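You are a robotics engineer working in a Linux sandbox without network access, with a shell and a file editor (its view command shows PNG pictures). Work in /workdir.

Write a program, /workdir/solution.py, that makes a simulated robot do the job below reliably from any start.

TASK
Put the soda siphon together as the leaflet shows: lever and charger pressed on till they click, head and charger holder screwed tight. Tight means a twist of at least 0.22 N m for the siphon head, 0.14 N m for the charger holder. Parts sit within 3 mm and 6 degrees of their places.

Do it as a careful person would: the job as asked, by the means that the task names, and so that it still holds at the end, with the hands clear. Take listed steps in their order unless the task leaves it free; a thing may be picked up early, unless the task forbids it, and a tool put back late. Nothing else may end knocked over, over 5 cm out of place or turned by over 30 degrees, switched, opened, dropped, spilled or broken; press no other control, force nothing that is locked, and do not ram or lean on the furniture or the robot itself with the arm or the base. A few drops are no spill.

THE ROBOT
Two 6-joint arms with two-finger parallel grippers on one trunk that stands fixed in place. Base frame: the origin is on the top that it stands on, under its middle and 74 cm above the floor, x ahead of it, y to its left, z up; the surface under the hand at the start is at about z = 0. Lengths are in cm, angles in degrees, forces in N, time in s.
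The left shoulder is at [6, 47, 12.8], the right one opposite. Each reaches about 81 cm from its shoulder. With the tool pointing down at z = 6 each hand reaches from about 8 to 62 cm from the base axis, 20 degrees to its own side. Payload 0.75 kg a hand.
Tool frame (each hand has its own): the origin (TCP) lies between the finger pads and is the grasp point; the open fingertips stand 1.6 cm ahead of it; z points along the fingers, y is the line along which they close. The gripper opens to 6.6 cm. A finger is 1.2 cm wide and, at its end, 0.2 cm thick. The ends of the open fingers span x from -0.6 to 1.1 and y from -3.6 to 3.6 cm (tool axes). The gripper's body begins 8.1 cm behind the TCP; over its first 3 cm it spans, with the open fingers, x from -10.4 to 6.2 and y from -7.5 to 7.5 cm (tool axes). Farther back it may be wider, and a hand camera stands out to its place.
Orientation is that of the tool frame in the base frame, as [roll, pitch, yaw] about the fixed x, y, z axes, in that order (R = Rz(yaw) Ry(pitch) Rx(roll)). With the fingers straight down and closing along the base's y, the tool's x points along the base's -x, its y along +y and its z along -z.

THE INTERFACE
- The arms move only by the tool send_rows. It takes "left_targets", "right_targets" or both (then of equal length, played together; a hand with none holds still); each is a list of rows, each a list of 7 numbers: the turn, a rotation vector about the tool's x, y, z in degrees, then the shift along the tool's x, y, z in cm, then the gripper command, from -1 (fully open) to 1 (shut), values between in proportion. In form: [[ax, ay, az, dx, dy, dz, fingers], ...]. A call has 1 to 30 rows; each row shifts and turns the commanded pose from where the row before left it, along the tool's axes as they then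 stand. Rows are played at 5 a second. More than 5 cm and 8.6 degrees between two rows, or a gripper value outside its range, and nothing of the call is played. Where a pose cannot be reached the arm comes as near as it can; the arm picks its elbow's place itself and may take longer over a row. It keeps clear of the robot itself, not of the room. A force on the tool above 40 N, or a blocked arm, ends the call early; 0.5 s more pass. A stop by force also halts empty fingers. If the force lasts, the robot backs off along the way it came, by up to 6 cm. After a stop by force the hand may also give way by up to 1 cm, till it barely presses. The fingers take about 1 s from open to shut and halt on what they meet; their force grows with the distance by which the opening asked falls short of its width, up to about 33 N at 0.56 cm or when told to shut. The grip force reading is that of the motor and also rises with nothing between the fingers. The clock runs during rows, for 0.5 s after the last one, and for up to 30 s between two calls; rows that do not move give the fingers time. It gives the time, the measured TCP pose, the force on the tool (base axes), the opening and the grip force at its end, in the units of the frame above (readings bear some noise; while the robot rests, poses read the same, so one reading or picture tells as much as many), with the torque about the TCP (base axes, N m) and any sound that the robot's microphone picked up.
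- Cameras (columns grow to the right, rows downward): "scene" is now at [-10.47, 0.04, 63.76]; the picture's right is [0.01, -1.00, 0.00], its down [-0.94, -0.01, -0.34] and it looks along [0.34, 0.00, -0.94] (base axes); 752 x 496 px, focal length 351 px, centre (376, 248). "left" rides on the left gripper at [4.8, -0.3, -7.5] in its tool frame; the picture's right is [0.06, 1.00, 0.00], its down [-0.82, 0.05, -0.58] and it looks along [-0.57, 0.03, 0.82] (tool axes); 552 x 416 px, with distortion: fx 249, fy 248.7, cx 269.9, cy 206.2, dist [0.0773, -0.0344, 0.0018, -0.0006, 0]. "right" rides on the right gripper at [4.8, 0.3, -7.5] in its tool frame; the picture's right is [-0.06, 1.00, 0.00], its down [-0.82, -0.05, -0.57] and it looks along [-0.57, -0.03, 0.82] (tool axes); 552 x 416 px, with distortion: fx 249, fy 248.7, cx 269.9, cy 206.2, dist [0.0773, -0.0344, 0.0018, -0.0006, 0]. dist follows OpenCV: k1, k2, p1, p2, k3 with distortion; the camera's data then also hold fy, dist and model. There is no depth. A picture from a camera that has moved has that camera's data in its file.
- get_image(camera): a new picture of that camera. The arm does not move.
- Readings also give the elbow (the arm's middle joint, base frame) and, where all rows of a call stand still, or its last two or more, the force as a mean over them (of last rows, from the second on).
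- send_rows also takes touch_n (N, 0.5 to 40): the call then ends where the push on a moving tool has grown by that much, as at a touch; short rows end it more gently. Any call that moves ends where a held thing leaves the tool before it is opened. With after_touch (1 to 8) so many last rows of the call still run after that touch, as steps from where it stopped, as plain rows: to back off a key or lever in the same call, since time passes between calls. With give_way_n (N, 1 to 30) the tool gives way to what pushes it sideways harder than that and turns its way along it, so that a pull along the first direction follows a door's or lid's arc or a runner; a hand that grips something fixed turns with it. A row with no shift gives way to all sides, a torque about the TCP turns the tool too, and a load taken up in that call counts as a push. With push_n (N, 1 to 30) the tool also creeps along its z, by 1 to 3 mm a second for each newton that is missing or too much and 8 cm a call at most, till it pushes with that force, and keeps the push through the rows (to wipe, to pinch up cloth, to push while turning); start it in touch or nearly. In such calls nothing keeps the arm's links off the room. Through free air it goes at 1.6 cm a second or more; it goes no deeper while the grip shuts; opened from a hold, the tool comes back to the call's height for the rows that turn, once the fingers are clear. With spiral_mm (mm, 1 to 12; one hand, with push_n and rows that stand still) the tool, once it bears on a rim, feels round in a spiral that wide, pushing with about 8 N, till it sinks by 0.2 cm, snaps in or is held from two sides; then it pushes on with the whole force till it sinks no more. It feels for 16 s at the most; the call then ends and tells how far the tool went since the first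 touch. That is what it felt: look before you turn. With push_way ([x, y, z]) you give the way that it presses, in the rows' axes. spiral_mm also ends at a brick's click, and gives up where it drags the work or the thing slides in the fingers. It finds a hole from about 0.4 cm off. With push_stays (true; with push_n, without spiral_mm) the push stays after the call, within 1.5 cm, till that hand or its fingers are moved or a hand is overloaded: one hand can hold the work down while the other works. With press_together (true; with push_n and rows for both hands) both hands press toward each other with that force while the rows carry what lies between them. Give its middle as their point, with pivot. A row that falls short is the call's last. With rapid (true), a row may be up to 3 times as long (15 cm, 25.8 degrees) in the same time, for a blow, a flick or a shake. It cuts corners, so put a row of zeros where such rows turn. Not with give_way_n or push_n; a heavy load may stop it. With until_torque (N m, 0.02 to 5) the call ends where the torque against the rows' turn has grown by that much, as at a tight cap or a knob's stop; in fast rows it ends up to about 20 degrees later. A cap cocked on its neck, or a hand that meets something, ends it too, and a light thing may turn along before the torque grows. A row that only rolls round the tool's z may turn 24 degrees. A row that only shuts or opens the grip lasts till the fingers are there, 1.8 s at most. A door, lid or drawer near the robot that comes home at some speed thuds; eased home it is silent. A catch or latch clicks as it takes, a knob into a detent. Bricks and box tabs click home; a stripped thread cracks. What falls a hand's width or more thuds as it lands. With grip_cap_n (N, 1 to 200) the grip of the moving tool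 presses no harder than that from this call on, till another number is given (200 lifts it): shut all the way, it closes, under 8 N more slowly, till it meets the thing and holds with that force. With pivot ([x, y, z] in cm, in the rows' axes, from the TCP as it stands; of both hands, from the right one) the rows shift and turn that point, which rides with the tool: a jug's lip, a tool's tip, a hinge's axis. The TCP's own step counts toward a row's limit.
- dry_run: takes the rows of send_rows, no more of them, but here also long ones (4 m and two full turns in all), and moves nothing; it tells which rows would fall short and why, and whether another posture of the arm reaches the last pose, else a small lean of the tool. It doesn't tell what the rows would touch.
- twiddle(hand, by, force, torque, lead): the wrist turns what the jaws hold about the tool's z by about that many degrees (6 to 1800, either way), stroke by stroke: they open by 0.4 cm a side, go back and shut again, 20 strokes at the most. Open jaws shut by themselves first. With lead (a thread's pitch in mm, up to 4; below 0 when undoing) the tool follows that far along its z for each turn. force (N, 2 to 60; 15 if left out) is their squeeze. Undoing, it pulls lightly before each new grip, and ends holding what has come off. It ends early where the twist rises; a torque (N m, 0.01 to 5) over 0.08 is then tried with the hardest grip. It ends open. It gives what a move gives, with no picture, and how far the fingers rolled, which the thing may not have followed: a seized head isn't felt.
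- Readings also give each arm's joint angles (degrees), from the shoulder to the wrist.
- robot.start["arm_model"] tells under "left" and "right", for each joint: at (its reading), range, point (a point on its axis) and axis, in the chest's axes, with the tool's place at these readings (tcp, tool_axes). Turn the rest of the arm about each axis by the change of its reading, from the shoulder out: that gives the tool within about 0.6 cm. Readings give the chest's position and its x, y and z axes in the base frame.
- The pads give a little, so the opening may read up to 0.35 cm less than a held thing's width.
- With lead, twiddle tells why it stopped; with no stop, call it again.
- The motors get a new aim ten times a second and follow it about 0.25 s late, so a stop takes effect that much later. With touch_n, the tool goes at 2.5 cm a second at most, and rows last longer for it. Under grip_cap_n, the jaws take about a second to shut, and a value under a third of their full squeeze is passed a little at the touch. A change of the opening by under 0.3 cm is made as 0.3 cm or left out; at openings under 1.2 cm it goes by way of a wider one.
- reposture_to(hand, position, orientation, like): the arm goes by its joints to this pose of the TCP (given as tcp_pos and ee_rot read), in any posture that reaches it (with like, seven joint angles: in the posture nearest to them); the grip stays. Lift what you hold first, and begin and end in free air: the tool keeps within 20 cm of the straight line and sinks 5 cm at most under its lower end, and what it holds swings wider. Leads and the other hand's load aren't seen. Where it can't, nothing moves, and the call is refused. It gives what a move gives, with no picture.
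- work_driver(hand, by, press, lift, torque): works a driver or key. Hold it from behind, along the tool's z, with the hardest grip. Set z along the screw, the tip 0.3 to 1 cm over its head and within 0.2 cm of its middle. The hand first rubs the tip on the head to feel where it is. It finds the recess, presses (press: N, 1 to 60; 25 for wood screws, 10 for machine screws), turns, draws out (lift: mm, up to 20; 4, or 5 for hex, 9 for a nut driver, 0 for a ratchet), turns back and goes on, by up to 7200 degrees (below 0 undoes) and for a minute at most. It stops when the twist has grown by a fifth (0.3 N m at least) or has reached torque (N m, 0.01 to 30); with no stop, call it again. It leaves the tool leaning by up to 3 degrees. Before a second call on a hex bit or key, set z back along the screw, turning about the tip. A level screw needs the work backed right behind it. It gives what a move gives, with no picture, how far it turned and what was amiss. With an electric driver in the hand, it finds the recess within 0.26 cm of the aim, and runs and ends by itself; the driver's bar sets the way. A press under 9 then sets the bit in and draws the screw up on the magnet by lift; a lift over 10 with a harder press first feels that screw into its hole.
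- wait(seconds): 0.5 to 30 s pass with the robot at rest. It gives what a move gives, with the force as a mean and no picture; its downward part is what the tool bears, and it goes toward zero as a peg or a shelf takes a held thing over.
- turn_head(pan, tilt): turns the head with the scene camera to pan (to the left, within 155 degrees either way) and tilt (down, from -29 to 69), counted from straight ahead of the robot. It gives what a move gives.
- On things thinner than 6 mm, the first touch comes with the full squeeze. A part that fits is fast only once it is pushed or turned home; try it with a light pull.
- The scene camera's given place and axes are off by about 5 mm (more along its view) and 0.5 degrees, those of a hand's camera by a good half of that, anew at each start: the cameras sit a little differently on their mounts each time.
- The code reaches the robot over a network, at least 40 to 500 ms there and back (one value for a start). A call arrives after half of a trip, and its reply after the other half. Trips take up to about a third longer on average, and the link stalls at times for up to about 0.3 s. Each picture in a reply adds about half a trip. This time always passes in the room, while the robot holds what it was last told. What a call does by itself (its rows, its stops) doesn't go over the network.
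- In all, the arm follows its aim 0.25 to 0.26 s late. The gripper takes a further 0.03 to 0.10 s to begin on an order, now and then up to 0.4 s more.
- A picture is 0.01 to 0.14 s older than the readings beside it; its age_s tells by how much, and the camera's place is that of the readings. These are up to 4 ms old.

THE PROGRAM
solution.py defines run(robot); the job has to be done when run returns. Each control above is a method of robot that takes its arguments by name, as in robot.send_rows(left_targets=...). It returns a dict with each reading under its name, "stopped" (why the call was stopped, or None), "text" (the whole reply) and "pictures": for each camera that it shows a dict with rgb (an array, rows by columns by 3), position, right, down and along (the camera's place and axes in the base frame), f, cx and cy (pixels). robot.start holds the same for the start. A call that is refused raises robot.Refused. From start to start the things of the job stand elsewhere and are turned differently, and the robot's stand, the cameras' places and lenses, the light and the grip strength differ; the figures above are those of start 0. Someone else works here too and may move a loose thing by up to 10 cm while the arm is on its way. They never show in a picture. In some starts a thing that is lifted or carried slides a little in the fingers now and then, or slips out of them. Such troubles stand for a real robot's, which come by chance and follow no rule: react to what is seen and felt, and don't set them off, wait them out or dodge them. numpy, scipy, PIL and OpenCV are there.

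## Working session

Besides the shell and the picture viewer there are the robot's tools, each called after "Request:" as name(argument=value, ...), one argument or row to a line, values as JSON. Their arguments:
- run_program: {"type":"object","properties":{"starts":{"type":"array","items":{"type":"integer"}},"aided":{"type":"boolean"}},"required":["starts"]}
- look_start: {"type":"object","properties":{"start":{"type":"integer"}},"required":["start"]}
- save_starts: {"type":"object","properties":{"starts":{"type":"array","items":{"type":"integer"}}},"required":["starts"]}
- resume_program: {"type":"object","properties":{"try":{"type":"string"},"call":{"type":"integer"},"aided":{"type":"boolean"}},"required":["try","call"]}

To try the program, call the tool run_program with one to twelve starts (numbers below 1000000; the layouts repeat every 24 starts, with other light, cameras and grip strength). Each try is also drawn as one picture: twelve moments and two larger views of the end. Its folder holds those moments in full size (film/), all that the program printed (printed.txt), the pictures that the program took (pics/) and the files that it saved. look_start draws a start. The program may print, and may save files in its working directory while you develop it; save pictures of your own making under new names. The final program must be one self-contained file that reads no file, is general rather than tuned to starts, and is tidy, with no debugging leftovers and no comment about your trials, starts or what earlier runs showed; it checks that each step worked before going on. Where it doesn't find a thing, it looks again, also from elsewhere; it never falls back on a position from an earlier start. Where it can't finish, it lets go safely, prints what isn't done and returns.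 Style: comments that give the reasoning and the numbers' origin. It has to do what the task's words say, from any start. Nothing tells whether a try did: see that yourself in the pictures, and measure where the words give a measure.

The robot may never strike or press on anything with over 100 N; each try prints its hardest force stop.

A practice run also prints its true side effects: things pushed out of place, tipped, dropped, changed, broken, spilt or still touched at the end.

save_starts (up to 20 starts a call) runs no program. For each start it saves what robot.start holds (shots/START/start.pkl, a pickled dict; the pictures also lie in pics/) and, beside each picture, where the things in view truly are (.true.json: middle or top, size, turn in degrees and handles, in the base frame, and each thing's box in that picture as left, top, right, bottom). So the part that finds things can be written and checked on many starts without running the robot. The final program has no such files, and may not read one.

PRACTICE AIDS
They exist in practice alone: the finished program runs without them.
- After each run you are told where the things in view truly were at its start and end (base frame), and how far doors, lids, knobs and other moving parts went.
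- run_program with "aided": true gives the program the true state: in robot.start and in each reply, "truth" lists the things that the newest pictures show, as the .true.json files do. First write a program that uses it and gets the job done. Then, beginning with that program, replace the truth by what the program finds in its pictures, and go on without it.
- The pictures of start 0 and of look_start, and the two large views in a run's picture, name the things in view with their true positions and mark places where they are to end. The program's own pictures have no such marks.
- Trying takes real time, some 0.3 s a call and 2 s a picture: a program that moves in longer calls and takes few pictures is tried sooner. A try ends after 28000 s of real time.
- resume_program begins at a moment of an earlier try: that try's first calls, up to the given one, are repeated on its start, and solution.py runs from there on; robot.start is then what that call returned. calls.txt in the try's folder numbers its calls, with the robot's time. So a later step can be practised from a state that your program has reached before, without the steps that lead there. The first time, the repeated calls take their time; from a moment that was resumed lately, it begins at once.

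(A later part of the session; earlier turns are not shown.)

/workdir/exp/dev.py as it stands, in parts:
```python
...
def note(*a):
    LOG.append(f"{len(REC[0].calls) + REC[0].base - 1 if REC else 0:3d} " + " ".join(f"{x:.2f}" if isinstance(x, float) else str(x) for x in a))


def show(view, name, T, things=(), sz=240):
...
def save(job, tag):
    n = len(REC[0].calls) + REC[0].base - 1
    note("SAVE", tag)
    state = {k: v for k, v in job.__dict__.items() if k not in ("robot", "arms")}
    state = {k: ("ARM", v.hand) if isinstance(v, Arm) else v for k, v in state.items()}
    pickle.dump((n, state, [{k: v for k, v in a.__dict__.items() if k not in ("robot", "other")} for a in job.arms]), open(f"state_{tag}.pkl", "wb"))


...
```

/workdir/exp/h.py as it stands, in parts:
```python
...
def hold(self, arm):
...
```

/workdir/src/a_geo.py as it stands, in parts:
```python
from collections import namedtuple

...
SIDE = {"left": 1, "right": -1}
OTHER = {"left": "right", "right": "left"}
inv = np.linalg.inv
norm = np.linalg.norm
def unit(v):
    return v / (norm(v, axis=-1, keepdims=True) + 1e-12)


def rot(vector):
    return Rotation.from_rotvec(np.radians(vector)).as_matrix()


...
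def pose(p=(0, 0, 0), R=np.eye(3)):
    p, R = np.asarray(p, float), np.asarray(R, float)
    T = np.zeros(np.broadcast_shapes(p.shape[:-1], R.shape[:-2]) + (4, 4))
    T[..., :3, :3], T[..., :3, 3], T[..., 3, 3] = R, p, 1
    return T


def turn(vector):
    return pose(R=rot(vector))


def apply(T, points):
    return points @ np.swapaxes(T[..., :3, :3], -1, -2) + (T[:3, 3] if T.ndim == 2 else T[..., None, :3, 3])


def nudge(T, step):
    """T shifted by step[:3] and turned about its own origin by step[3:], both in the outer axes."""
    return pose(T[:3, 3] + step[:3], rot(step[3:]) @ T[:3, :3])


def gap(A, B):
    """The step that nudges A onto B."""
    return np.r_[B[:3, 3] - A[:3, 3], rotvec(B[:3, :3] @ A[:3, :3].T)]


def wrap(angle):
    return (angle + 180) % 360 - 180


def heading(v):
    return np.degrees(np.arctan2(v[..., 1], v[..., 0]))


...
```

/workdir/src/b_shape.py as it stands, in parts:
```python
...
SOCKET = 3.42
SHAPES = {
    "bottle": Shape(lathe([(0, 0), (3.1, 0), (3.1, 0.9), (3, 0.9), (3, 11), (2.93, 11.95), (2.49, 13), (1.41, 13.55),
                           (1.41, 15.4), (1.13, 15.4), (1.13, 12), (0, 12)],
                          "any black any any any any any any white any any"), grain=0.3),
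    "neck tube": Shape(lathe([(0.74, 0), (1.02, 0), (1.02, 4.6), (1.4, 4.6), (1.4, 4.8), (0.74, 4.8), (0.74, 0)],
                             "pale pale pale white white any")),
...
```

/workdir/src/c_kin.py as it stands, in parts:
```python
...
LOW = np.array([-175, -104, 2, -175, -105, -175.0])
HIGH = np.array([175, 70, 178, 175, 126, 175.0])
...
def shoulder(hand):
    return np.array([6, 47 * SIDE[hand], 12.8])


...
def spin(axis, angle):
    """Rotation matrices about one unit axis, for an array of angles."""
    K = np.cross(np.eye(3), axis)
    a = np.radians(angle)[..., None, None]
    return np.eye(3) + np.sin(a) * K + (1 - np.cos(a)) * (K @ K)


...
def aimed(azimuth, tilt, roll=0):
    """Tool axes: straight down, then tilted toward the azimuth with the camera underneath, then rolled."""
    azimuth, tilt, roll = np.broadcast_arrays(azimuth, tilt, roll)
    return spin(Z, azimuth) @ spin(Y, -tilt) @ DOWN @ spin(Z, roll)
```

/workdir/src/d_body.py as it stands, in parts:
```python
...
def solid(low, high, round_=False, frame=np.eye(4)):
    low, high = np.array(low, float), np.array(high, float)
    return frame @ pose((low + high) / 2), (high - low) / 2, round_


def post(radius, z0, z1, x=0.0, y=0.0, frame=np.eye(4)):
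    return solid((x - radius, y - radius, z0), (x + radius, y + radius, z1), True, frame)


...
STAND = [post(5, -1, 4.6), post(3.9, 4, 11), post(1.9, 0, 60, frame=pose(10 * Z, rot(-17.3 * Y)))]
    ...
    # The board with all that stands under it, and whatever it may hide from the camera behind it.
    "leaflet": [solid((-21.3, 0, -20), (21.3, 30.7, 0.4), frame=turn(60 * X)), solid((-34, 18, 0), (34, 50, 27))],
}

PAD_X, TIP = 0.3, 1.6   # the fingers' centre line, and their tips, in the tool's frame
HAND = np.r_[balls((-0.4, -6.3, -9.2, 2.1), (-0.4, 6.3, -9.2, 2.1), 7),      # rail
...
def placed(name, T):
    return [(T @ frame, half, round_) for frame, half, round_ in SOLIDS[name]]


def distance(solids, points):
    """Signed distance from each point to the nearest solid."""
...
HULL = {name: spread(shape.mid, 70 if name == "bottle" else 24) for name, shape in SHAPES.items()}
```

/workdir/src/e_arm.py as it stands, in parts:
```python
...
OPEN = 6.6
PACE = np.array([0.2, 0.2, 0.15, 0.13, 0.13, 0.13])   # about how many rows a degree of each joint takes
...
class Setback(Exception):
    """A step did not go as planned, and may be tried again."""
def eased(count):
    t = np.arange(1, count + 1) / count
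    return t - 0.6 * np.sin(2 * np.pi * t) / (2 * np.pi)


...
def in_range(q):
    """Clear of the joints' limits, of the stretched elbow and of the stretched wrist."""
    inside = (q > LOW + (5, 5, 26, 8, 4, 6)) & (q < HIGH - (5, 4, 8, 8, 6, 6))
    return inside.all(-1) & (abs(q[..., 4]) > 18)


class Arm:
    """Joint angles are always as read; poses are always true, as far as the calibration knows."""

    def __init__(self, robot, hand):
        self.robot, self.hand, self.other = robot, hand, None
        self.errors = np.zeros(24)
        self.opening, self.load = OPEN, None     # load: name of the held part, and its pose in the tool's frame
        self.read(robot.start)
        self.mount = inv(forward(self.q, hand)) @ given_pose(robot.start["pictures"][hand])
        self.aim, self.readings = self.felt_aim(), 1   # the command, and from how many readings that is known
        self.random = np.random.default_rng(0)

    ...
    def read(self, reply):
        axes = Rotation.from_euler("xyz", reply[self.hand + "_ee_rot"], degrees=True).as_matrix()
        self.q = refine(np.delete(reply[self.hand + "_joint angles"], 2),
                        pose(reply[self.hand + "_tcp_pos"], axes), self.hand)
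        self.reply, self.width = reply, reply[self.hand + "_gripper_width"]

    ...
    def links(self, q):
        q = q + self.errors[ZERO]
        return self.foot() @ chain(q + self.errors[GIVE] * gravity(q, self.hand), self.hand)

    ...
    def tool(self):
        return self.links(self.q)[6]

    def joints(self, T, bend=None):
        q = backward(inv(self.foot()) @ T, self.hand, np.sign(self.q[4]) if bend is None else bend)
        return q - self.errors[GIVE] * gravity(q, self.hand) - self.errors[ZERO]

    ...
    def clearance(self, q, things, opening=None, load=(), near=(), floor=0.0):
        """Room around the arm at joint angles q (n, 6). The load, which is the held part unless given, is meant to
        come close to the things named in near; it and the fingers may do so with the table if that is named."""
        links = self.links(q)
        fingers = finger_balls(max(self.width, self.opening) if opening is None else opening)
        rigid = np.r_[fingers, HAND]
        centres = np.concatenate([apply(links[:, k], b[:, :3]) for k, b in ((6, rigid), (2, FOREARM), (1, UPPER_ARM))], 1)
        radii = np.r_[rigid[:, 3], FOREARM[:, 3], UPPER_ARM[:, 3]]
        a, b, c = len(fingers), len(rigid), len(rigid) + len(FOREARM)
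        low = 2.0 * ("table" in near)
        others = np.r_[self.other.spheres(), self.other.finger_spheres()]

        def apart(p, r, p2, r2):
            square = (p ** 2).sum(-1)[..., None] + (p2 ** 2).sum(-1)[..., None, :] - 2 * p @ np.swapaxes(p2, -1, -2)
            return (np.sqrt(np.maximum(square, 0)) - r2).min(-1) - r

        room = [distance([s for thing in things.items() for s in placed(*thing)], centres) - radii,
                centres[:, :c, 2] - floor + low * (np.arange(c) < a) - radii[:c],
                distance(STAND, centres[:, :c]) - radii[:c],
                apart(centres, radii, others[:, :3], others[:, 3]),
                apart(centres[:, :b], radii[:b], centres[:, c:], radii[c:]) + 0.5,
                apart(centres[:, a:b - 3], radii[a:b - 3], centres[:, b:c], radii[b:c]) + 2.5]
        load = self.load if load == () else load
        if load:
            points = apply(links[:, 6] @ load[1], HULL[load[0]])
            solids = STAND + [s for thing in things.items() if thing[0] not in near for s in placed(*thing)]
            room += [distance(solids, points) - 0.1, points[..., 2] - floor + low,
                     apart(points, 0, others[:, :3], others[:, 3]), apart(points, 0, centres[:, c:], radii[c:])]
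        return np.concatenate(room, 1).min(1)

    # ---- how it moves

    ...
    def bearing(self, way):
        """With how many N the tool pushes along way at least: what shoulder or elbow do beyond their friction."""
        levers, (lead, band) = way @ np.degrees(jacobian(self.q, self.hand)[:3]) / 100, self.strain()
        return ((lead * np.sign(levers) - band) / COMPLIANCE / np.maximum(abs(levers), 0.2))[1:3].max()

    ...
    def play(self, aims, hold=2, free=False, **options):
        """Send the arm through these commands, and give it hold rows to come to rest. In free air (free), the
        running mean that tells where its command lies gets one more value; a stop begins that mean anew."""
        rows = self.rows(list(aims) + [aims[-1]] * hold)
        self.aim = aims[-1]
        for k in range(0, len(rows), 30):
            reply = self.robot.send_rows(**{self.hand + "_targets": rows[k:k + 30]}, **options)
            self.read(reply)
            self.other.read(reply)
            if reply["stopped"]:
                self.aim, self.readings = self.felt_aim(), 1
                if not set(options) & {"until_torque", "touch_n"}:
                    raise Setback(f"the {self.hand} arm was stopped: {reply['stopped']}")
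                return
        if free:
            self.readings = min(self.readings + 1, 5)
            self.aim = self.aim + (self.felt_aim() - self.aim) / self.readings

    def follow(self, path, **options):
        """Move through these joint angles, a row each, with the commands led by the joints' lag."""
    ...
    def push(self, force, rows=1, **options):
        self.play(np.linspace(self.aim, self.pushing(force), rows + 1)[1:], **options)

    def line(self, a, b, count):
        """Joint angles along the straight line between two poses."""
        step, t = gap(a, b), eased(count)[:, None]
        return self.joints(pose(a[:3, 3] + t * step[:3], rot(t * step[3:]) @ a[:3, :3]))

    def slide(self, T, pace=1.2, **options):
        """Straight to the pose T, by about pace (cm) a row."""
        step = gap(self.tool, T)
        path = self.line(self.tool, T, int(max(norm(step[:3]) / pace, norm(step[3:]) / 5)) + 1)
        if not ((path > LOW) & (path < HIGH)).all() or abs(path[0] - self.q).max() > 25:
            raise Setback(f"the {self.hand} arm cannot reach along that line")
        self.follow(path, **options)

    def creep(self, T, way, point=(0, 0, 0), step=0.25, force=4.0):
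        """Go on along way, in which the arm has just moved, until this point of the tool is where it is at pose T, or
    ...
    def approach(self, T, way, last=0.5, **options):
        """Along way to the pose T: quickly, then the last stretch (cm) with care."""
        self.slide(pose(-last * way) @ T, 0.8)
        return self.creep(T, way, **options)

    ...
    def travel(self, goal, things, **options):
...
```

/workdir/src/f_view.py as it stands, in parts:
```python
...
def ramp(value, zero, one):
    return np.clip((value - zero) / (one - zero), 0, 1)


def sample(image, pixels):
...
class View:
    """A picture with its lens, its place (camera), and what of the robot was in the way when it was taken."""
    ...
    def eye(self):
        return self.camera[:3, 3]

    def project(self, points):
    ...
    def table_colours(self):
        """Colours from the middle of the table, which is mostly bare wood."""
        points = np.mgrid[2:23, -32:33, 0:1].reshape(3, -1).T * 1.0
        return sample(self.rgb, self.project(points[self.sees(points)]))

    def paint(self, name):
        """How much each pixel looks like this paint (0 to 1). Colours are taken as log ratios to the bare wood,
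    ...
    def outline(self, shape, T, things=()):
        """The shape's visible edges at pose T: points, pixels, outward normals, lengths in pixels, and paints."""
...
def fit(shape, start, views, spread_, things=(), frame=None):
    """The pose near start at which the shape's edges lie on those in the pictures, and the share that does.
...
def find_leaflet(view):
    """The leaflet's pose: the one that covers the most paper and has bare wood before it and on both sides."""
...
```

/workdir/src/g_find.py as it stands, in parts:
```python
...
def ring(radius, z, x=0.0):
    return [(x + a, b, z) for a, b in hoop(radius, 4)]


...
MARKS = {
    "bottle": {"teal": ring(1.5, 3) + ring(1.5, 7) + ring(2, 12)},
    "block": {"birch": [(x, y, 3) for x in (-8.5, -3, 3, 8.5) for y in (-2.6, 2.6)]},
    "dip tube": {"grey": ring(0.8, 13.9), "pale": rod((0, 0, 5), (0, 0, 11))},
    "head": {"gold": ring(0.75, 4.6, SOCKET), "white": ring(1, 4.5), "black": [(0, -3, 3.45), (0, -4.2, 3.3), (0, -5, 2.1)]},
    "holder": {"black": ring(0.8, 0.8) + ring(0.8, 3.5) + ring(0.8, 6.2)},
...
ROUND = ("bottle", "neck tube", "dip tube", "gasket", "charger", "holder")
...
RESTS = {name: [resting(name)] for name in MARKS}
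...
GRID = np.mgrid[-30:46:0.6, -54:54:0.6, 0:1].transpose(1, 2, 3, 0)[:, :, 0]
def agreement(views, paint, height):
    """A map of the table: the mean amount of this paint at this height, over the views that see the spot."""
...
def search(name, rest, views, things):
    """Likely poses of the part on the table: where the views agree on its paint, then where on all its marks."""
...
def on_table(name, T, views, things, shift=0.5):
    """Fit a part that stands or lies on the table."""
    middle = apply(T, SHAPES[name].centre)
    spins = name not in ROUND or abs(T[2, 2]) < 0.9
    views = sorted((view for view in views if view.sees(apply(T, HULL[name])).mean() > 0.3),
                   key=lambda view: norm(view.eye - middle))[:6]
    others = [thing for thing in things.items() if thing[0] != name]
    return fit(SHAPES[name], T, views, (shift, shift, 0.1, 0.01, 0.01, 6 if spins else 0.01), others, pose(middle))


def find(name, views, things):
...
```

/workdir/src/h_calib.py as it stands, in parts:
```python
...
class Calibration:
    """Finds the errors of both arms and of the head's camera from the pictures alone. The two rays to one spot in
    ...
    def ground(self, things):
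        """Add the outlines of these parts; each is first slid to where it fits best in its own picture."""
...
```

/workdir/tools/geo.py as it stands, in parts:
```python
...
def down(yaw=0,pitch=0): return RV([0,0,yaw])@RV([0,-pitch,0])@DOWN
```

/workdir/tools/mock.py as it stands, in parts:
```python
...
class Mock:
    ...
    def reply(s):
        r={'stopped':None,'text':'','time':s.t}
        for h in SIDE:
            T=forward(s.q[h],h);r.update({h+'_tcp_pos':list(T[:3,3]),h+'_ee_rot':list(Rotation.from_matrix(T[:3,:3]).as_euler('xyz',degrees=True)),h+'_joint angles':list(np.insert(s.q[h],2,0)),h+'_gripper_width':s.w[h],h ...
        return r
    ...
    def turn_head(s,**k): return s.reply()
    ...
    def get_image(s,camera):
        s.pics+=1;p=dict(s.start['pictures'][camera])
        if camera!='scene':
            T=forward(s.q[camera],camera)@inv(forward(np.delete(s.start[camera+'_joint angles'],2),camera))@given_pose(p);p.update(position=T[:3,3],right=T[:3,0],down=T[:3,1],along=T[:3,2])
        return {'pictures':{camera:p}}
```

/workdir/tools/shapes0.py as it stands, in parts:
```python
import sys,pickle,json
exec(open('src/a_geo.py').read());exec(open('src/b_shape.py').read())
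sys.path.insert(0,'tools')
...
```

```bash
cd /workdir && mkdir -p bak && cp -r src bak/src_0 && python3 - <<'E'
import re
def sub(f,a,b,n=1):
    s=open(f).read(); assert s.count(a)>=1,(f,a); open(f,'w').write(s.replace(a,b) if n==0 else s.replace(a,b,n))
f='src/e_arm.py'
sub(f,'''    def __init__(self, robot, hand):
        self.robot, self.hand, self.other = robot, hand, None
''','''    def __init__(self, robot, hand, sounds):
        self.robot, self.hand, self.sounds, self.other = robot, hand, sounds, None
''')
sub(f,'''            self.other.read(reply)
''','''            self.other.read(reply)
            self.sounds += re.findall("snap|pop", reply.get("heard") or "")
''')
sub(f,'''                if not set(options) & {"until_torque", "touch_n"}:
''','''                if "torque" not in reply["stopped"]:
''')
sub(f,'''    def line(self, a, b, count):
        """Joint angles along the straight line between two poses."""
        step, t = gap(a, b), eased(count)[:, None]
        return self.joints(pose(a[:3, 3] + t * step[:3], rot(t * step[3:]) @ a[:3, :3]))

    def slide(self, T, pace=1.2, **options):
        """Straight to the pose T, by about pace (cm) a row."""
        step = gap(self.tool, T)
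        path = self.line(self.tool, T, int(max(norm(step[:3]) / pace, norm(step[3:]) / 5)) + 1)
        if not ((path > LOW) & (path < HIGH)).all() or abs(path[0] - self.q).max() > 25:
            raise Setback(f"the {self.hand} arm cannot reach along that line")
        self.follow(path, **options)
''','''    def slide(self, *poses, pace=1.2, **options):
        """On straight lines through these poses, by about pace (cm) a row."""
        path = [self.q]
        for a, b in zip((self.tool,) + poses, poses):
            step = gap(a, b)
            t = eased(int(max(norm(step[:3]) / pace, norm(step[3:]) / 5)) + 1)[:, None]
            path += list(self.joints(pose(a[:3, 3] + t * step[:3], rot(t * step[3:]) @ a[:3, :3])))
        if not ((path > LOW) & (path < HIGH)).all() or abs(np.diff(path, axis=0)).max() > 25:
            raise Setback(f"the {self.hand} arm cannot reach along that line")
        self.follow(path[1:], **options)
''')
sub(f,'self.slide(pose(-last * way) @ T, 0.8)','self.slide(pose(-last * way) @ T, pace=0.8)')
sub(f,'''                     apart(points, 0, others[:, :3], others[:, 3]), apart(points, 0, centres[:, c:], radii[c:])]
''','''                     apart(points, 0, others[:, :3], others[:, 3]), apart(points, 0, centres[:, c:], radii[c:])]
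            if load[0] == "bottle":   # it is carried upright: a lean of 25 degrees counts as touching
                room.append(50 * ((links[:, 6] @ load[1])[:, 2, 2:3] - 0.906))
''')
sub('src/a_geo.py','from collections import namedtuple','import re\nfrom collections import namedtuple')
sub('src/g_find.py','.mean() > 0.3),','.mean() > 0.15),')
sub('src/d_body.py','''solid((-34, 18, 0), (34, 50, 27))],
''','''solid((-34, 18, 0), (34, 50, 27))],
    # What screwing needs round the bottle's axis: room for the fingers and the spout, and for the hand's body.
    "work": [post(6.4, 14, 21), post(14, 24, 60)],
''')
E
cat > src/i_grasp.py <<'E'


# ---------------------------------------------------------------- steps and grasps

# The leaflet's steps in their order: the part that each one goes on, and its seat in that part's frame. Then, as
# heights above the seat: where the two first meet, where the part is let go, and the most at which it counts as put on.
# Last the force (N) that it may take to get there; the charger has to be pushed into its socket far enough to stand.
Step = namedtuple("Step", "base seat entry rest most force")
STEPS = {
    "neck tube": Step("bottle", (0, 0, 10.8), 4.6, 0.65, 1.1, 4),
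    "dip tube": Step("neck tube", (0, 0, -8.95), 13.75, 0.15, 0.55, 4),
    "gasket": Step("dip tube", (0, 0, 13.95), 1.35, 0.2, 0.75, 4),
    "head": Step("gasket", (0, 0, -1.6), 2.4, 0.72, 1.05, 4),
    "lever": Step("head", (0, 0, 4.63), 0.87, 0.15, 0.55, 4),
    "charger": Step("head", (SOCKET, 0, 3.6), 1.07, 0.45, 0.82, 9),
    "holder": Step("charger", (0, 0, 0.25), 6.25, 0.7, 1.4, 4),
}
ORDER = ["table", "block", "bottle", *STEPS]

# Where the pads take each part (in its frame), how far the tips reach past that point, the lowest they may go, the
# width there, and the squeeze (N). The tubes and the gasket are light and may give, so they are held gently.
Grip = namedtuple("Grip", "point depth floor width force")
GRIPS = {
    "bottle": Grip((0, 0, 14.5), 0.7, 13.6, 2.95, 200),
    "neck tube": Grip((0, 0, 4.7), 0.5, 0, 2.8, 12),
    "dip tube": Grip((0, 0, 14.7), 0.8, 13.95, 0.96, 20),
    "gasket": Grip((0, 0, 0.45), 0.5, 0, 2.68, 8),
    "head": Grip((-0.14, 0.14, 2.2), 0.4, 0, 4.1, 200),   # a little away from both the socket and the spout
    "lever": Grip((0, 0, 0.8), 0.8, 0, 1.57, 200),
    "charger": Grip((0, 0, 3.5), 0.8, 0, 1.76, 200),
    "holder": Grip((0, 0, 4.6), 0.9, 0, 2.68, 200),
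}
BACK = 5.5   # from this far back along the fingers, the hand camera has a good view of what is to be taken


def holds(arm, width):
    """Whether the fingers are shut on something of this width; the pads give a little."""
    return abs(arm.width - width + 0.12) < 0.4


def spins(T, step=15):
    return T[..., None, :, :] @ pose(R=spin(Z, np.arange(0.0, 360, step)))


def seat_of(name, things):
    return things[STEPS[name].base] @ pose(STEPS[name].seat)


def on_seat(name, things):
    """Where the part may go, and from how high it comes down. Only the lever has a right way round."""
    return spins(seat_of(name, things), 360 if name == "lever" else 15), STEPS[name].entry + 2.5


def laid_out(name, spots, step=15):
    """The part's poses at these spots of the table, turned all ways."""
    return spins(pose(spots), step) @ RESTS[name][0]


def grasps(name, T):
    """Tool poses that take the part at T with the fingers closing level, at all tilts."""
    grip, upright = GRIPS[name], abs(T[2, 2]) > 0.7
    way = T[:3, :3] @ {"head": (-0.7, 0.7, 0), "lever": Y}.get(name, Z)
    ways = np.arange(0, 360, 15) if name in ROUND and upright else heading(way) + np.array([0, 180])
    azimuth, tilt = np.reshape(np.meshgrid(ways, np.arange(-60, 61, 7.5)), (2, -1))
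    point, floor = apply(T, np.array(grip.point)), T[2, 3] + grip.floor if T[2, 2] > 0.7 else 0
    room = point[2] - floor - 0.13 - 0.5 * abs(np.sin(np.radians(tilt)))   # a tilted tip dips its corner
    depth = np.minimum(grip.depth, room / np.cos(np.radians(tilt)))
    tools = pose(point, aimed(azimuth, tilt)) @ pose((depth - TIP)[:, None] * Z - PAD_X * X)
    # The hand may lean away from the head's socket and spout, but not over them.
    return tools[(depth > 0.08) & ((name != "head") | (tools[:, :3, 2] @ way < 0.01))]


def liking(name, loads):
    """A cost for the tool's lean against the part's axis (positive: camera underneath). Charger and holder lie, so
    they are taken crosswise, with the camera above once they are upright."""
    lean = np.degrees(np.arctan2(-loads[:, 0, 2], -loads[:, 2, 2]))
    cost = (wrap(lean + 70 * (name in ("charger", "holder"))) / 25) ** 2
    if name in ("neck tube", "dip tube", "charger", "holder"):
        cost += 6 * (abs(lean + 33) < 18)   # the camera would look along the part, and not see its end
    return cost + 6 * (name == "dip tube") * (lean > 23)   # its end would be out of the picture


def squared(name, load):
    """A round part's turn about its own axis is all one, so its y is taken along the fingers' closing."""
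    return load @ turn((heading(load[1, :3]) - 90) * Z) if name in ROUND else load


def postures(arm, ways, things, least=0.35, **options):
    """For each way (a few tool poses on a straight line): the joint angles at its start and a cost, which is
    infinite unless all of it is in reach and free. Cheap means: much room, and the joints far from their ends."""
    starts, costs = np.zeros((len(ways), 6)), np.full(len(ways), np.inf)
    for bend in (1, -1):
        q = arm.joints(ways, bend)
        k = np.nonzero(in_range(q).all(1) & (np.ptp(q, axis=1).max(1) < 60))[0]
        if len(k):
            q = q[k]
            room = arm.clearance(q.reshape(-1, 6), things, **options).reshape(len(k), -1).min(1)
            strain = (ramp(q[..., 2], 55, 28) + 2 * ramp(abs(q[..., 4]), 45, 18) + ramp(q[..., 4], 105, 120)
                      + abs(q[..., 3]) / 150 + ramp(abs(q[..., 5]), 120, 170))
            cost = 1 / np.clip(room, 0.05, 3) + strain.max(1) + 0.5 * (bend < 0)
            better = (room > least) & (cost < costs[k])
            starts[k[better]], costs[k[better]] = q[better, 0], cost[better]
    return starts, costs


def from_behind(tools, back=BACK):
    return tools[:, None] @ pose(np.outer((-back, -back / 2, 0), Z))


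def from_above(tools, high, low=0.0):
    return pose(np.outer((high, (high + low) / 2, low), Z)) @ tools[:, None]


def without(things, *names):
    return {name: T for name, T in things.items() if name not in names}


def best_apart(points, merit, count, apart):
    """The best of the points, no two of them closer than apart."""
    chosen = []
    for point in points[np.argsort(-merit)]:
        if len(chosen) < count and all(norm(point - other) > apart for other in chosen):
            chosen.append(point)
    return chosen
E
cat > src/j_cell.py <<'E'


# ---------------------------------------------------------------- the workplace

# Where the left hand looks from at the start (the right one mirrors it): x, y, z, azimuth, tilt, roll. The poses turn
# every joint, for the calibration, and their pictures cover the table on that side.
SURVEY = ((17, 9, 23, 60, 0, 0), (-6, 24, 23, 0, 0, 0), (8, 24, 25, -15, 35, 0), (12, 28, 24, 0, 0, 0),
          (19, 9, 23, -40, 0, 0), (15, 15, 24, -110, 30, -60), (-6, 20, 23, -90, 0, 0), (9, 20, 24, -135, 0, 0),
          (0, 24, 25, -110, 40, 120), (16, 13, 26, -60, 45, 180), (22, 30, 24, 175, 0, 0), (22, 26, 24, -90, 0, 0))
TALLEST = 16.5   # of the loose parts: the dip tube in its block
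SURE = 0.3       # a part counts as seen when this share of its outline lies on edges; the right pose gives 0.5 to 0.9


class Cell:
    """The two arms, the cameras, and what is known of the things on the table."""

    def __init__(self, robot):
        self.robot, self.sounds = robot, []
        self.arms = left, right = Arm(robot, "left", self.sounds), Arm(robot, "right", self.sounds)
        left.other, right.other = right, left
        self.things, self.wood, self.head_error = {}, {}, np.zeros(6)
        self.fitted, self.fast = [], set()   # the parts that are on the bottle, and those of them made fast
        self.missing = {}                    # things to look for, each with its last pose if it has one
        self.steadying = None                # the arm that holds the bottle still
        self.arranged, self.attempts = False, 0

    def free_arms(self):
        return [arm for arm in self.arms if not arm.load and arm is not self.steadying]

    def look(self, arm=None):
        """A new view from this arm's camera, or from the head's."""
        camera = arm.hand if arm else "scene"
        view = View(self.robot.get_image(camera=camera)["pictures"][camera], self.arms, arm)
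        view.wood = self.wood.get(camera)
        view.camera = view.camera if arm else nudge(view.given, self.head_error)
        return view

    def park(self, arm, **options):
        side = SIDE[arm.hand]
        q = arm.joints(pose((27, 44 * side, 29), aimed(-20 * side, 0)), 1)
        if abs(q - arm.q).max() > 5:
            arm.travel(q, self.things, **options)

    def withdraw(self, arm, back=BACK):
        arm.slide(arm.tool @ pose(-back * Z))

    def let_go(self):
        """Free the hand that holds the bottle still."""
        arm, self.steadying = self.steadying, None
        if arm:
            arm.grip(OPEN)
            self.withdraw(arm, 6)
            self.park(arm)

    def tour(self, arm):
        side, views = SIDE[arm.hand], []
        for x, y, z, azimuth, tilt, roll in SURVEY:
            q = arm.joints(pose((x, side * y, z), aimed(side * azimuth, tilt, side * roll)), 1)
            if in_range(q) and arm.clearance(q[None], self.things, floor=TALLEST)[0] > 2:
                arm.travel(q, self.things, floor=TALLEST)
                views.append(self.look(arm))
        self.park(arm, floor=TALLEST)
        return views

    def survey(self):
        """Look the table over with all three cameras, calibrate them, and find the things."""
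        self.robot.turn_head(pan=0, tilt=69)
        scene = self.look()
        scene.wood = self.wood["scene"] = np.median(scene.table_colours(), 0)
        self.things["leaflet"], share = find_leaflet(scene)
        self.park(self.arms[1], floor=TALLEST)
        views = []
        for arm in self.arms:
            own = self.tour(arm)
            self.wood[arm.hand] = np.median(np.concatenate([view.table_colours() for view in own]), 0)
            for view in own:
                view.wood = self.wood[arm.hand]
            views += own
        views.append(self.look())
        calibration = Calibration(self.arms, views)
        for name in MARKS:
            self.relocate(name, views)
        calibration.ground(self.things)
        self.head_error = calibration.head
        self.things["leaflet"], share = find_leaflet(views[-1])
        for name in MARKS:
            if not (name in self.things and self.sighted(name, views) or self.relocate(name, views)):
                self.missing[name] = self.things.pop(name, None)
        # The table is where there is wood, or where a thing stands on it.
        stood = distance([s for thing in without(self.things, "leaflet").items() for s in placed(*thing)], GRID + Z) < 2
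        self.table = cv2.blur(np.maximum(ramp(agreement(views, "wood", 0), 0.1, 0.4), stood), (17, 17)) > 0.8

    def mark(self, name):
        """The part by which a thing is recognised: the bottle's neck is hidden by whatever has been put on it."""
        return (["bottle"] + self.fitted)[:5][-1] if name == "bottle" else name

    def update(self, name, T):
        """Take note of a part's pose. The bottle and the parts on it move as one."""
        siphon = ["bottle"] + self.fitted
        if name in siphon and name in self.things:
            old = self.things[name]
            step = pose(T[:3, 3] * (1, 1, 0), rot(gap(old, T)[5] * Z)) @ pose(-old[:3, 3] * (1, 1, 0))
            self.things.update({part: step @ self.things[part] for part in siphon})
        self.things[name] = T
        for part in self.fitted:
            self.things.setdefault(part, seat_of(part, self.things))

    def sighted(self, name, views, shift=0.4):
        """Whether the thing is seen about where it is thought to be; if so, its pose is made more exact."""
        part = self.mark(name)
        T, share = on_table(part, self.things[part], views, self.things, shift)
        note("sighted", part, share, gap(self.things[part], T))
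        show(views[-1], part, T, list(without(self.things, part).items()), len(views) < 5)
        if share > SURE:
            self.update(part, T)
        return share > SURE

    def confirm(self, name, views, shift=0.4):
        if not self.sighted(name, views, shift):
            self.missing[name] = self.things[name]
            raise Setback(f"the {name} is not where it was")

    def seated(self, name, last, views):
        """Whether the part, last known at that pose, is seen to rest on its seat; if so, it counts as put on."""
        step, seat = STEPS[name], seat_of(name, self.things)
        seat = pose(seat[:3, 3], rot(heading(last[:3, 0]) * Z)) if name == "head" else seat
        T, share = fit(SHAPES[name], pose(0.6 * step.rest * Z) @ seat, views,
                       (0.12, 0.12, 0.25, 2, 2, 0.01 if name in ROUND else 5), list(without(self.things, name).items()))
        off = gap(seat, T)
        note("seated", name, share, off)
        show(views[-1], name, T, list(without(self.things, name).items()))
        if share > SURE and off[2] < step.most and norm(off[3:5]) < 10:
            self.things[name] = nudge(seat, off * (0, 0, 1, 0, 0, 1))
            self.fitted.append(name)
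        return name in self.fitted

    def relocate(self, name, views):
        """Search the whole of these views for a thing."""
        if self.mark(name) == name:
            T, share = find(name, views, self.things)
            note("find", name, share, T is not None and T[:3, 3], T is not None and T[:3, 2])
            if share > SURE:
                self.update(name, T)
            return share > SURE
        for T in search(name, RESTS[name][0], views, without(self.things, *self.fitted))[:2]:
            for yaw in range(0, 360, 15 if "head" in self.fitted else 360):
                self.update(name, T @ turn(yaw * Z))
                if on_table(self.mark(name), self.things[self.mark(name)], views, self.things, 0.8)[1] > 1.3 * SURE:
                    return self.sighted(name, views, 0.8)
        return False

    def look_round(self, spot):
        """Views of this spot of the table from three sides."""
        arm, views = min(self.free_arms(), key=lambda arm: norm(spot - shoulder(arm.hand))), []
        azimuth, tilt, far = np.mgrid[0:360:20, 0:41:20, 23:33:9].reshape(3, -1)
        tools = pose(spot, aimed(azimuth, tilt)) @ pose(2.5 * X - far[:, None] * Z)
        starts, costs = postures(arm, tools[:, None], self.things, 2, floor=TALLEST)
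        for third in np.split(np.arange(len(tools)), 3):
            k = third[(costs + tilt / 20 + far / 10)[third].argmin()]
            if costs[k] < np.inf:
                arm.travel(starts[k], self.things, floor=TALLEST)
                views.append(self.look(arm))
        self.park(arm, floor=TALLEST)
        return views

    def seek(self, name):
        """Look for a thing: first round its last place, then over the whole table."""
        last, views = self.missing[name], []
        due = last is not None and [name] == list(STEPS)[len(self.fitted):][:1]   # it may have fallen onto its seat
        for everywhere in (False, True):
            if everywhere or not self.free_arms():
                self.let_go()
            if everywhere:
                views += [view for arm in self.free_arms() for view in self.tour(arm)]
            elif last is not None:
                views += self.look_round(last[:3, 3] * (1, 1, 0))
            views.append(self.look())
            if due and self.seated(name, last, views) or self.relocate(name, views):
                del self.missing[name]
                self.arranged &= name != "bottle"
                return
        raise Setback(f"the {name} is nowhere to be seen")

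    def review(self):
        """See from the head's camera whether all things are still in their places, and look for those that are not."""
        view = self.look()
        for name in without(self.things, "leaflet", *self.fitted, *["bottle"] * bool(self.steadying)):
            part = self.mark(name)
            T, others = self.things[part], list(without(self.things, part).items())
            if view.outline(SHAPES[part], T, others)[3].sum() > 35:
                share = fit(SHAPES[part], T, [view], (0.25, 0.25, 0.1, 0.01, 0.01, 2), others)[1]
                note("   review", part, share)
                if share < 0.4 * SURE:
                    self.missing[name] = self.things[name]
        for name in MARKS:
            if name in self.missing:
                self.seek(name)

    def free_spots(self, name):
        """Spots of the table where the part would stand free, and how much room it would have there."""
        spots = GRID[::2, ::2][self.table[::2, ::2]]
        others = without(self.things, name, *self.fitted)
        room = distance(STAND + [s for thing in others.items() for s in placed(*thing)], spots + 0.7 * Z)
        room -= norm(apply(RESTS[name][0], HULL[name])[:, :2], axis=1).max()
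        return spots[room > 1.5], room[room > 1.5]
E
cat > src/k_hand.py <<'E'


# ---------------------------------------------------------------- taking and putting

# A way to take a part: its cost, the arm, the part's pose in the tool's frame, and the joint angles before the grasp.
Plan = namedtuple("Plan", "cost arm load start")
RELAY = 9.0   # the cost of setting a part down on the way and taking it anew; a plain transfer costs about 2 in all


def opening_for(name):
    return min(GRIPS[name].width + 1.6, OPEN)


class Handler(Cell):
    def around(self, name, things):
        """All but this thing and what rides on it."""
        return without(things, name, *self.fitted * (name == "bottle"))

    def places(self, arm, name, load, target, things):
        """Joint angles and costs for bringing the part, held like this, straight down onto each of the target's goals."""
        goals, rise = target
        return postures(arm, from_above(goals @ inv(load), rise, 0.7), self.around(name, things), 0.2,
                        opening=GRIPS[name].width + 0.8, load=(name, load), near=ORDER[:ORDER.index(name)])

    def plan(self, name, target, things, known=None, most=np.inf):
        """The cheapest grasp that serves both to take the part and to put it on the target. Putting it there counts
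        as most at the most; known keeps such costs for the next call. Each new attempt shuffles the choice more."""
        tools, best, known = grasps(name, things[name]), Plan(np.inf, None, None, None), {} if known is None else known
        loads = inv(tools) @ things[name]
        for arm in self.free_arms():
            starts, costs = postures(arm, from_behind(tools), self.around(name, things),
                                     opening=opening_for(name), load=None, near=["table"])
            costs += liking(name, loads) + 0.5 * self.attempts * arm.random.random(len(costs))
            for k in np.argsort(costs):
                if costs[k] + 0.5 < best.cost:
                    load = squared(name, loads[k])
                    key = arm.hand, *load[:3, :3].round(1).ravel()
                    if key not in known:
                        known[key] = min(self.places(arm, name, load, target, things)[1].min(), most)
                    if costs[k] + known[key] < best.cost:
                        best = Plan(costs[k] + known[key], arm, loads[k], starts[k])
        return best

    def lift(self, arm):
        """Straight up, until the hand and what it holds are in the clear."""
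        heights = np.arange(2.0, 17)
        q = arm.joints(pose(heights[:, None] * Z) @ arm.tool)
        room = np.where(((q > LOW) & (q < HIGH)).all(1), arm.clearance(np.nan_to_num(q), self.things), -99)
        arm.slide(pose(heights[(np.minimum(room, 1.4) - 0.05 * heights).argmax()] * Z) @ arm.tool, pace=0.8)

    def take(self, name, plan):
        grip, arm, views = GRIPS[name], plan.arm, []
        note("take", name, plan.cost, arm.hand, plan.start, plan.load[:3, 2])
        arm.opening = opening_for(name)
        arm.travel(plan.start, self.things)
        for back in (2.2, 0.9):
            views.append(self.look(arm))
            self.confirm(name, views)
            arm.slide(self.things[name] @ inv(plan.load) @ pose(-back * Z), free=True)
        if arm.creep(self.things[name] @ inv(plan.load), arm.tool[:3, 2]) > 0.35:
            raise Setback(f"the fingers met something on their way round the {name}")
        load = inv(arm.tool) @ self.things[name]
        load[1, 3] -= apply(load, np.array(grip.point))[1]   # the fingers centre it
        arm.grip(0, grip_cap_n=grip.force)
        note("grip", name, arm.width, arm.reply[arm.hand + "_grasp_force"])
        if not holds(arm, grip.width):
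            self.missing[name] = self.things[name]
            raise Setback(f"the fingers missed the {name}")
        arm.load, self.things = (name, squared(name, load)), self.around(name, self.things)
        self.lift(arm)
        return arm

    def in_hand(self, arm):
        """A new view, from which is measured how the part sits in the fingers. It can only have slid or swung
        between the pads: by little as a rule, so a wide search has to fit clearly better to be believed."""
        (name, load), view = arm.load, self.look(arm)
        frame = view.tool @ pose((PAD_X, 0, TIP - GRIPS[name].depth))
        fits = [fit(SHAPES[name], view.tool @ load, [view], spread_, frame=frame)
                for spread_ in ((0.1, 0.04, 0.1, 0.7, 2, 0.7), (0.5, 0.05, 0.5, 1, 12, 1))]
        T, share = fits[int(fits[1][1] > fits[0][1] + 0.1)]
        note("in hand", name, fits[0][1], fits[1][1], gap(inv(frame) @ view.tool @ load, inv(frame) @ T))
        show(view, name, T)
        if share > SURE:
            arm.load = name, inv(view.tool) @ T
        view.held = [(SHAPES[name], view.tool @ arm.load[1])]
        return view

    def release(self, arm, T, spare):
        """Open the fingers by spare, leaving the part at pose T, and draw back."""
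        name, arm.load = arm.load[0], None
        self.update(name, T)
        arm.push(0 * Z, hold=0)
        arm.grip(min(GRIPS[name].width + spare, OPEN), grip_cap_n=200)
        self.withdraw(arm, 4.5)

    def carry(self, arm, target):
        """Bring the held part over the best of the target's goals, and tell which that is."""
        name, load = arm.load
        starts, costs = self.places(arm, name, load, target, self.things)
        k = (costs + 0.03 * norm((starts - arm.q) * PACE, axis=1)).argmin()
        if costs[k] == np.inf:
            raise Setback(f"the {name} cannot be put there the way it is held")
        arm.travel(starts[k], self.things)
        return target[0][k]

    def on_spots(self, name, poses):
        """These poses on the table as a target; a round part that lies may also be rolled over."""
        return spins(poses, 180 if name in ("charger", "holder") else 360).reshape(-1, 4, 4), 3

    def put(self, arm, target):
        """Set the held part down."""
        name, goal = arm.load[0], self.carry(arm, target)
        if self.mark(name) == name:
            self.in_hand(arm)
        arm.approach(pose(-0.1 * Z) @ goal @ inv(arm.load[1]), -Z, 0.9, force=2)
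        self.release(arm, goal, 1.6)
        self.confirm(name, [self.look(arm)])
        self.park(arm)

    def set_down(self, arm):
        """Free the hand: the dip tube goes back into its block, any other part onto a free spot close by."""
        name = arm.load[0]
        if name == "dip tube" and "block" in self.things:
            return self.put(arm, (spins(self.things["block"] @ RESTS[name][0]), 4.5))
        spots, room = self.free_spots(name)
        spots = best_apart(spots, np.minimum(room, 5) - 0.2 * norm(spots - arm.tool[:3, 3], axis=1), 10, 4)
        self.put(arm, self.on_spots(name, laid_out(name, spots, 30)))

    def relay(self, name, direct):
        """Set the part down where it can be taken better, if that costs less than direct; tell whether it did."""
        spots, room = self.free_spots(name)
        spots = best_apart(spots, np.minimum(room, 5) - 0.15 * norm(spots - 12 * X, axis=1), 24, 4.5)
        poses = laid_out(name, spots, 30).reshape(-1, 12 if name in ("neck tube", "gasket") else 1, 4, 4)
        seat, known, best = on_seat(name, self.things), {}, None
        onward = [self.plan(name, seat, {**self.things, name: T[0]}, known).cost + RELAY - 3 for T in poses]
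        for k in np.argsort(onward)[:60]:
            if onward[k] + 1 < direct:
                target = self.on_spots(name, poses[k])
                plan = self.plan(name, target, self.things)
                if onward[k] + plan.cost < direct:
                    direct, best = onward[k] + plan.cost, (plan, target)
        if best:
            note("relay", name, direct, best[1][0][0, :3, 3])
            self.put(self.take(name, best[0]), best[1])
        return bool(best)
E
cat > src/l_place.py <<'E'


# ---------------------------------------------------------------- putting the parts on

MOVE = 4.0   # what moving the bottle costs, over and above its grasp
# Where a part that has landed on the rim tries next: along the camera's view, which is the less certain, and across.
PECKS = np.array([(0, 0), (0.15, 0), (-0.15, 0), (0, 0.13), (0, -0.13), (0.3, 0), (-0.3, 0)])


def imagined(view, tool):
    """The view's outlook if the tool were at that pose."""
    other, step = copy.copy(view), tool @ inv(view.tool)
    other.tool, other.camera, other.held = tool, step @ view.camera, [(shape, step @ T) for shape, T in view.held]
    return other


class Placer(Handler):
    def station(self, things):
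        """The cheapest way to work on the bottle where it stands: one hand round its flank, camera underneath, the other
        turning freely above the head and above wherever the socket may end. Its load is the bottle's foot."""
        foot, loose = pose(things["bottle"][:3, 3] * (1, 1, 0)), without(things, "bottle", *STEPS)
        loose.update({name: T for name, T in things.items() if name in STEPS and T[2, 3] < 1.5 and name != "dip tube"})
        azimuth, tilt, high = np.mgrid[0:360:10, 70:91:10, 6.5:10.1:1].reshape(3, -1)
        tools = pose(high[:, None] * Z, aimed(azimuth, tilt)) @ pose(-0.6 * Z)
        tops = foot @ pose(np.array([(0, 0, 17.5), *ring(SOCKET, 24)])[:, None], aimed(np.arange(0, 360, 30), 0))
        plans = []
        for arm in self.arms:
            turning = postures(arm.other, from_above(tops.reshape(-1, 4, 4), 4), loose, opening=5.3)[1].reshape(5, -1)
            starts, costs = postures(arm, from_behind(foot @ tools, 6), {**loose, "work": foot}, opening=OPEN)
            costs += 0.5 * self.attempts * arm.random.random(len(costs))
            k = costs.argmin()   # the wrist's stop always takes one of the twelve turns
            plans.append(Plan(costs[k] + np.minimum(np.sort(turning)[:, :-1], 60).mean(), arm, inv(tools[k]), starts[k]))
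        return min(plans, key=lambda plan: plan.cost)

    def outlook(self, spot):
        """What the steps to come would cost with the bottle at this spot: those before the head, and the rest."""
        things, costs = {**self.things, "bottle": pose(spot)}, np.zeros(2)
        for k, name in enumerate(STEPS):
            if name not in self.fitted:
                most = np.inf if name == "dip tube" else RELAY   # it cannot be stood anywhere else
                costs[int(k > 2)] += min(self.plan(name, on_seat(name, things), things, most=most).cost, 50)
            things[name] = seat_of(name, things)
            if name == "head":
                costs[1] += 2 * min(self.station(things).cost, 50)
        return costs

    def arrange(self):
        """Stand the bottle where the steps to come are easiest. That is about 41 cm from the shoulder of the arm that
        screws: near enough for its tool to point straight down, and still in the other arm's reach."""
        free, room = self.free_spots("bottle")
        spots = [self.things["bottle"][:3, 3] * (1, 1, 0)]
        for hand in SIDE:
            near, far = (norm((free - shoulder(side))[:, :2], axis=1) for side in (hand, OTHER[hand]))
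            spots += best_apart(free, np.minimum(room, 6) - 0.4 * abs(near - 41) - 0.5 * np.maximum(far - 60, 0), 7, 4.5)
        early, late = np.transpose([self.outlook(spot) for spot in spots])
        note("outlook", *[f"\n      {spot[:2]} {a:.1f} {b:.1f}" for spot, a, b in zip(spots, early, late)])
        # The bottle can be moved once more before the head goes on.
        costs = early + (late if "gasket" in self.fitted else np.minimum(late, late.min() + 2 * MOVE))
        least, best = costs[0], None
        for k in np.argsort(costs):
            if costs[k] + MOVE < least:
                target = self.on_spots("bottle", laid_out("bottle", spots[k]))
                plan = self.plan("bottle", target, self.things)
                if costs[k] + MOVE + plan.cost < least:
                    least, best = costs[k] + MOVE + plan.cost, (plan, target)
        if best:
            note("move bottle", least, best[1][0][0, :3, 3])
            self.put(self.take("bottle", best[0]), best[1])
        self.arranged = True

    def vantages(self, arm, view, parts):
        """Two ways, one to each side, from here to where the camera sees much of these parts: across, then up or down.
        From right above them, the fingers and what they hold are in the way."""
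        side = unit(arm.tool[:3, 1] * (1, 1, 0))
        shifts = np.mgrid[-7.5:7.6:2.5, -5:5.1:2.5, -5:2.6:2.5].reshape(3, -1).T
        steps = shifts @ np.array([np.cross(side, Z), side, Z])
        ways = pose(steps[:, None] * np.array([(1, 1, 0), (1, 1, 0.5), (1, 1, 1)])) @ arm.tool
        q, merit = arm.joints(ways), np.zeros(len(ways))
        for k in np.nonzero(in_range(q).all(1) & (abs(q - arm.q).max((1, 2)) < 45) & (shifts[:, 1] != 0))[0]:
            if arm.clearance(q[k], self.things).min() > 1:
                merit[k] = sum(imagined(view, ways[k, 2]).outline(
                    SHAPES[part], self.things[part], list(without(self.things, part).items()))[3].sum() for part in parts)
        merit /= 1 + norm(shifts, axis=1) / 8
        best = [(merit * (sign * shifts[:, 1] > 0)).argmax() for sign in (1, -1)]
        note("vantages", shifts[best].tolist(), merit[best])
        return [ways[k, ::2] for k in dict.fromkeys(best) if merit[k] > 0]

    def line_up(self, arm, name):
        """Bring the held part over its seat and measure both in the same pictures, so that the arm's errors cancel.
        Gives the part's pose when it is home."""
        goal, base = self.carry(arm, on_seat(name, self.things)), STEPS[name].base
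        turned, views, back = inv(seat_of(name, self.things)) @ goal, [self.in_hand(arm)], arm.tool
        for across, end in self.vantages(arm, views[0], {self.mark("bottle"), base}):
            arm.slide(back, across, end, free=True)
            views.append(self.in_hand(arm))
            back = across
        arm.slide(back)
        self.confirm("bottle", views, 0.25)
        goal = seat_of(name, self.things) @ turned
        if name == "holder":   # the charger may lean a little in its socket, and it is its top that has to be met
            T, share = fit(SHAPES[base], self.things[base], views, (0.05, 0.05, 0.05, 1.5, 1.5, 0.01),
                           list(without(self.things, base).items()))
            note("charger top", share, gap(self.things[base], T))
            goal = pose((share > SURE) * (apply(T, 6 * Z) - apply(self.things[base], 6 * Z)) * (1, 1, 0)) @ goal
        return goal

    def insert(self, arm, name, goal):
        """Lower the held part until it rests over its seat. Where it lands on the rim, feel for the opening."""
        step, side = STEPS[name], unit(arm.tool[:3, 1] * (1, 1, 0))
        inside = step.entry - 0.7 if step.entry > 3 else step.rest

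        def height():
            return (arm.tool @ arm.load[1] - goal)[2, 3]

        def lower(start, end, shift):
            rim = apply(arm.load[1], max(step.entry - start, 0) * Z)   # the part's point that passes the rim
            arm.approach(pose(end * Z + shift) @ goal @ inv(arm.load[1]), -Z, start - end, point=rim, force=step.force)
            note("lowered", name, shift, height(), gap(goal, arm.tool @ arm.load[1]))

        for shift in PECKS @ np.array([np.cross(side, Z), side]):
            arm.slide(pose((step.entry + 1.5) * Z + shift) @ goal @ inv(arm.load[1]))
            lower(step.entry + 0.4, inside, shift)
            if height() < max(step.most, inside + 0.3):
                self.in_hand(arm)   # the rim may have pushed it up in the fingers instead
            if height() < max(step.most, inside + 0.3):
                break
        else:
            raise Setback(f"the {name} does not go in")
        if inside > step.rest:
            lower(step.rest + 0.6, step.rest, 0.5 * shift)
        if height() > step.most:
            raise Setback(f"the {name} sticks on its way down")

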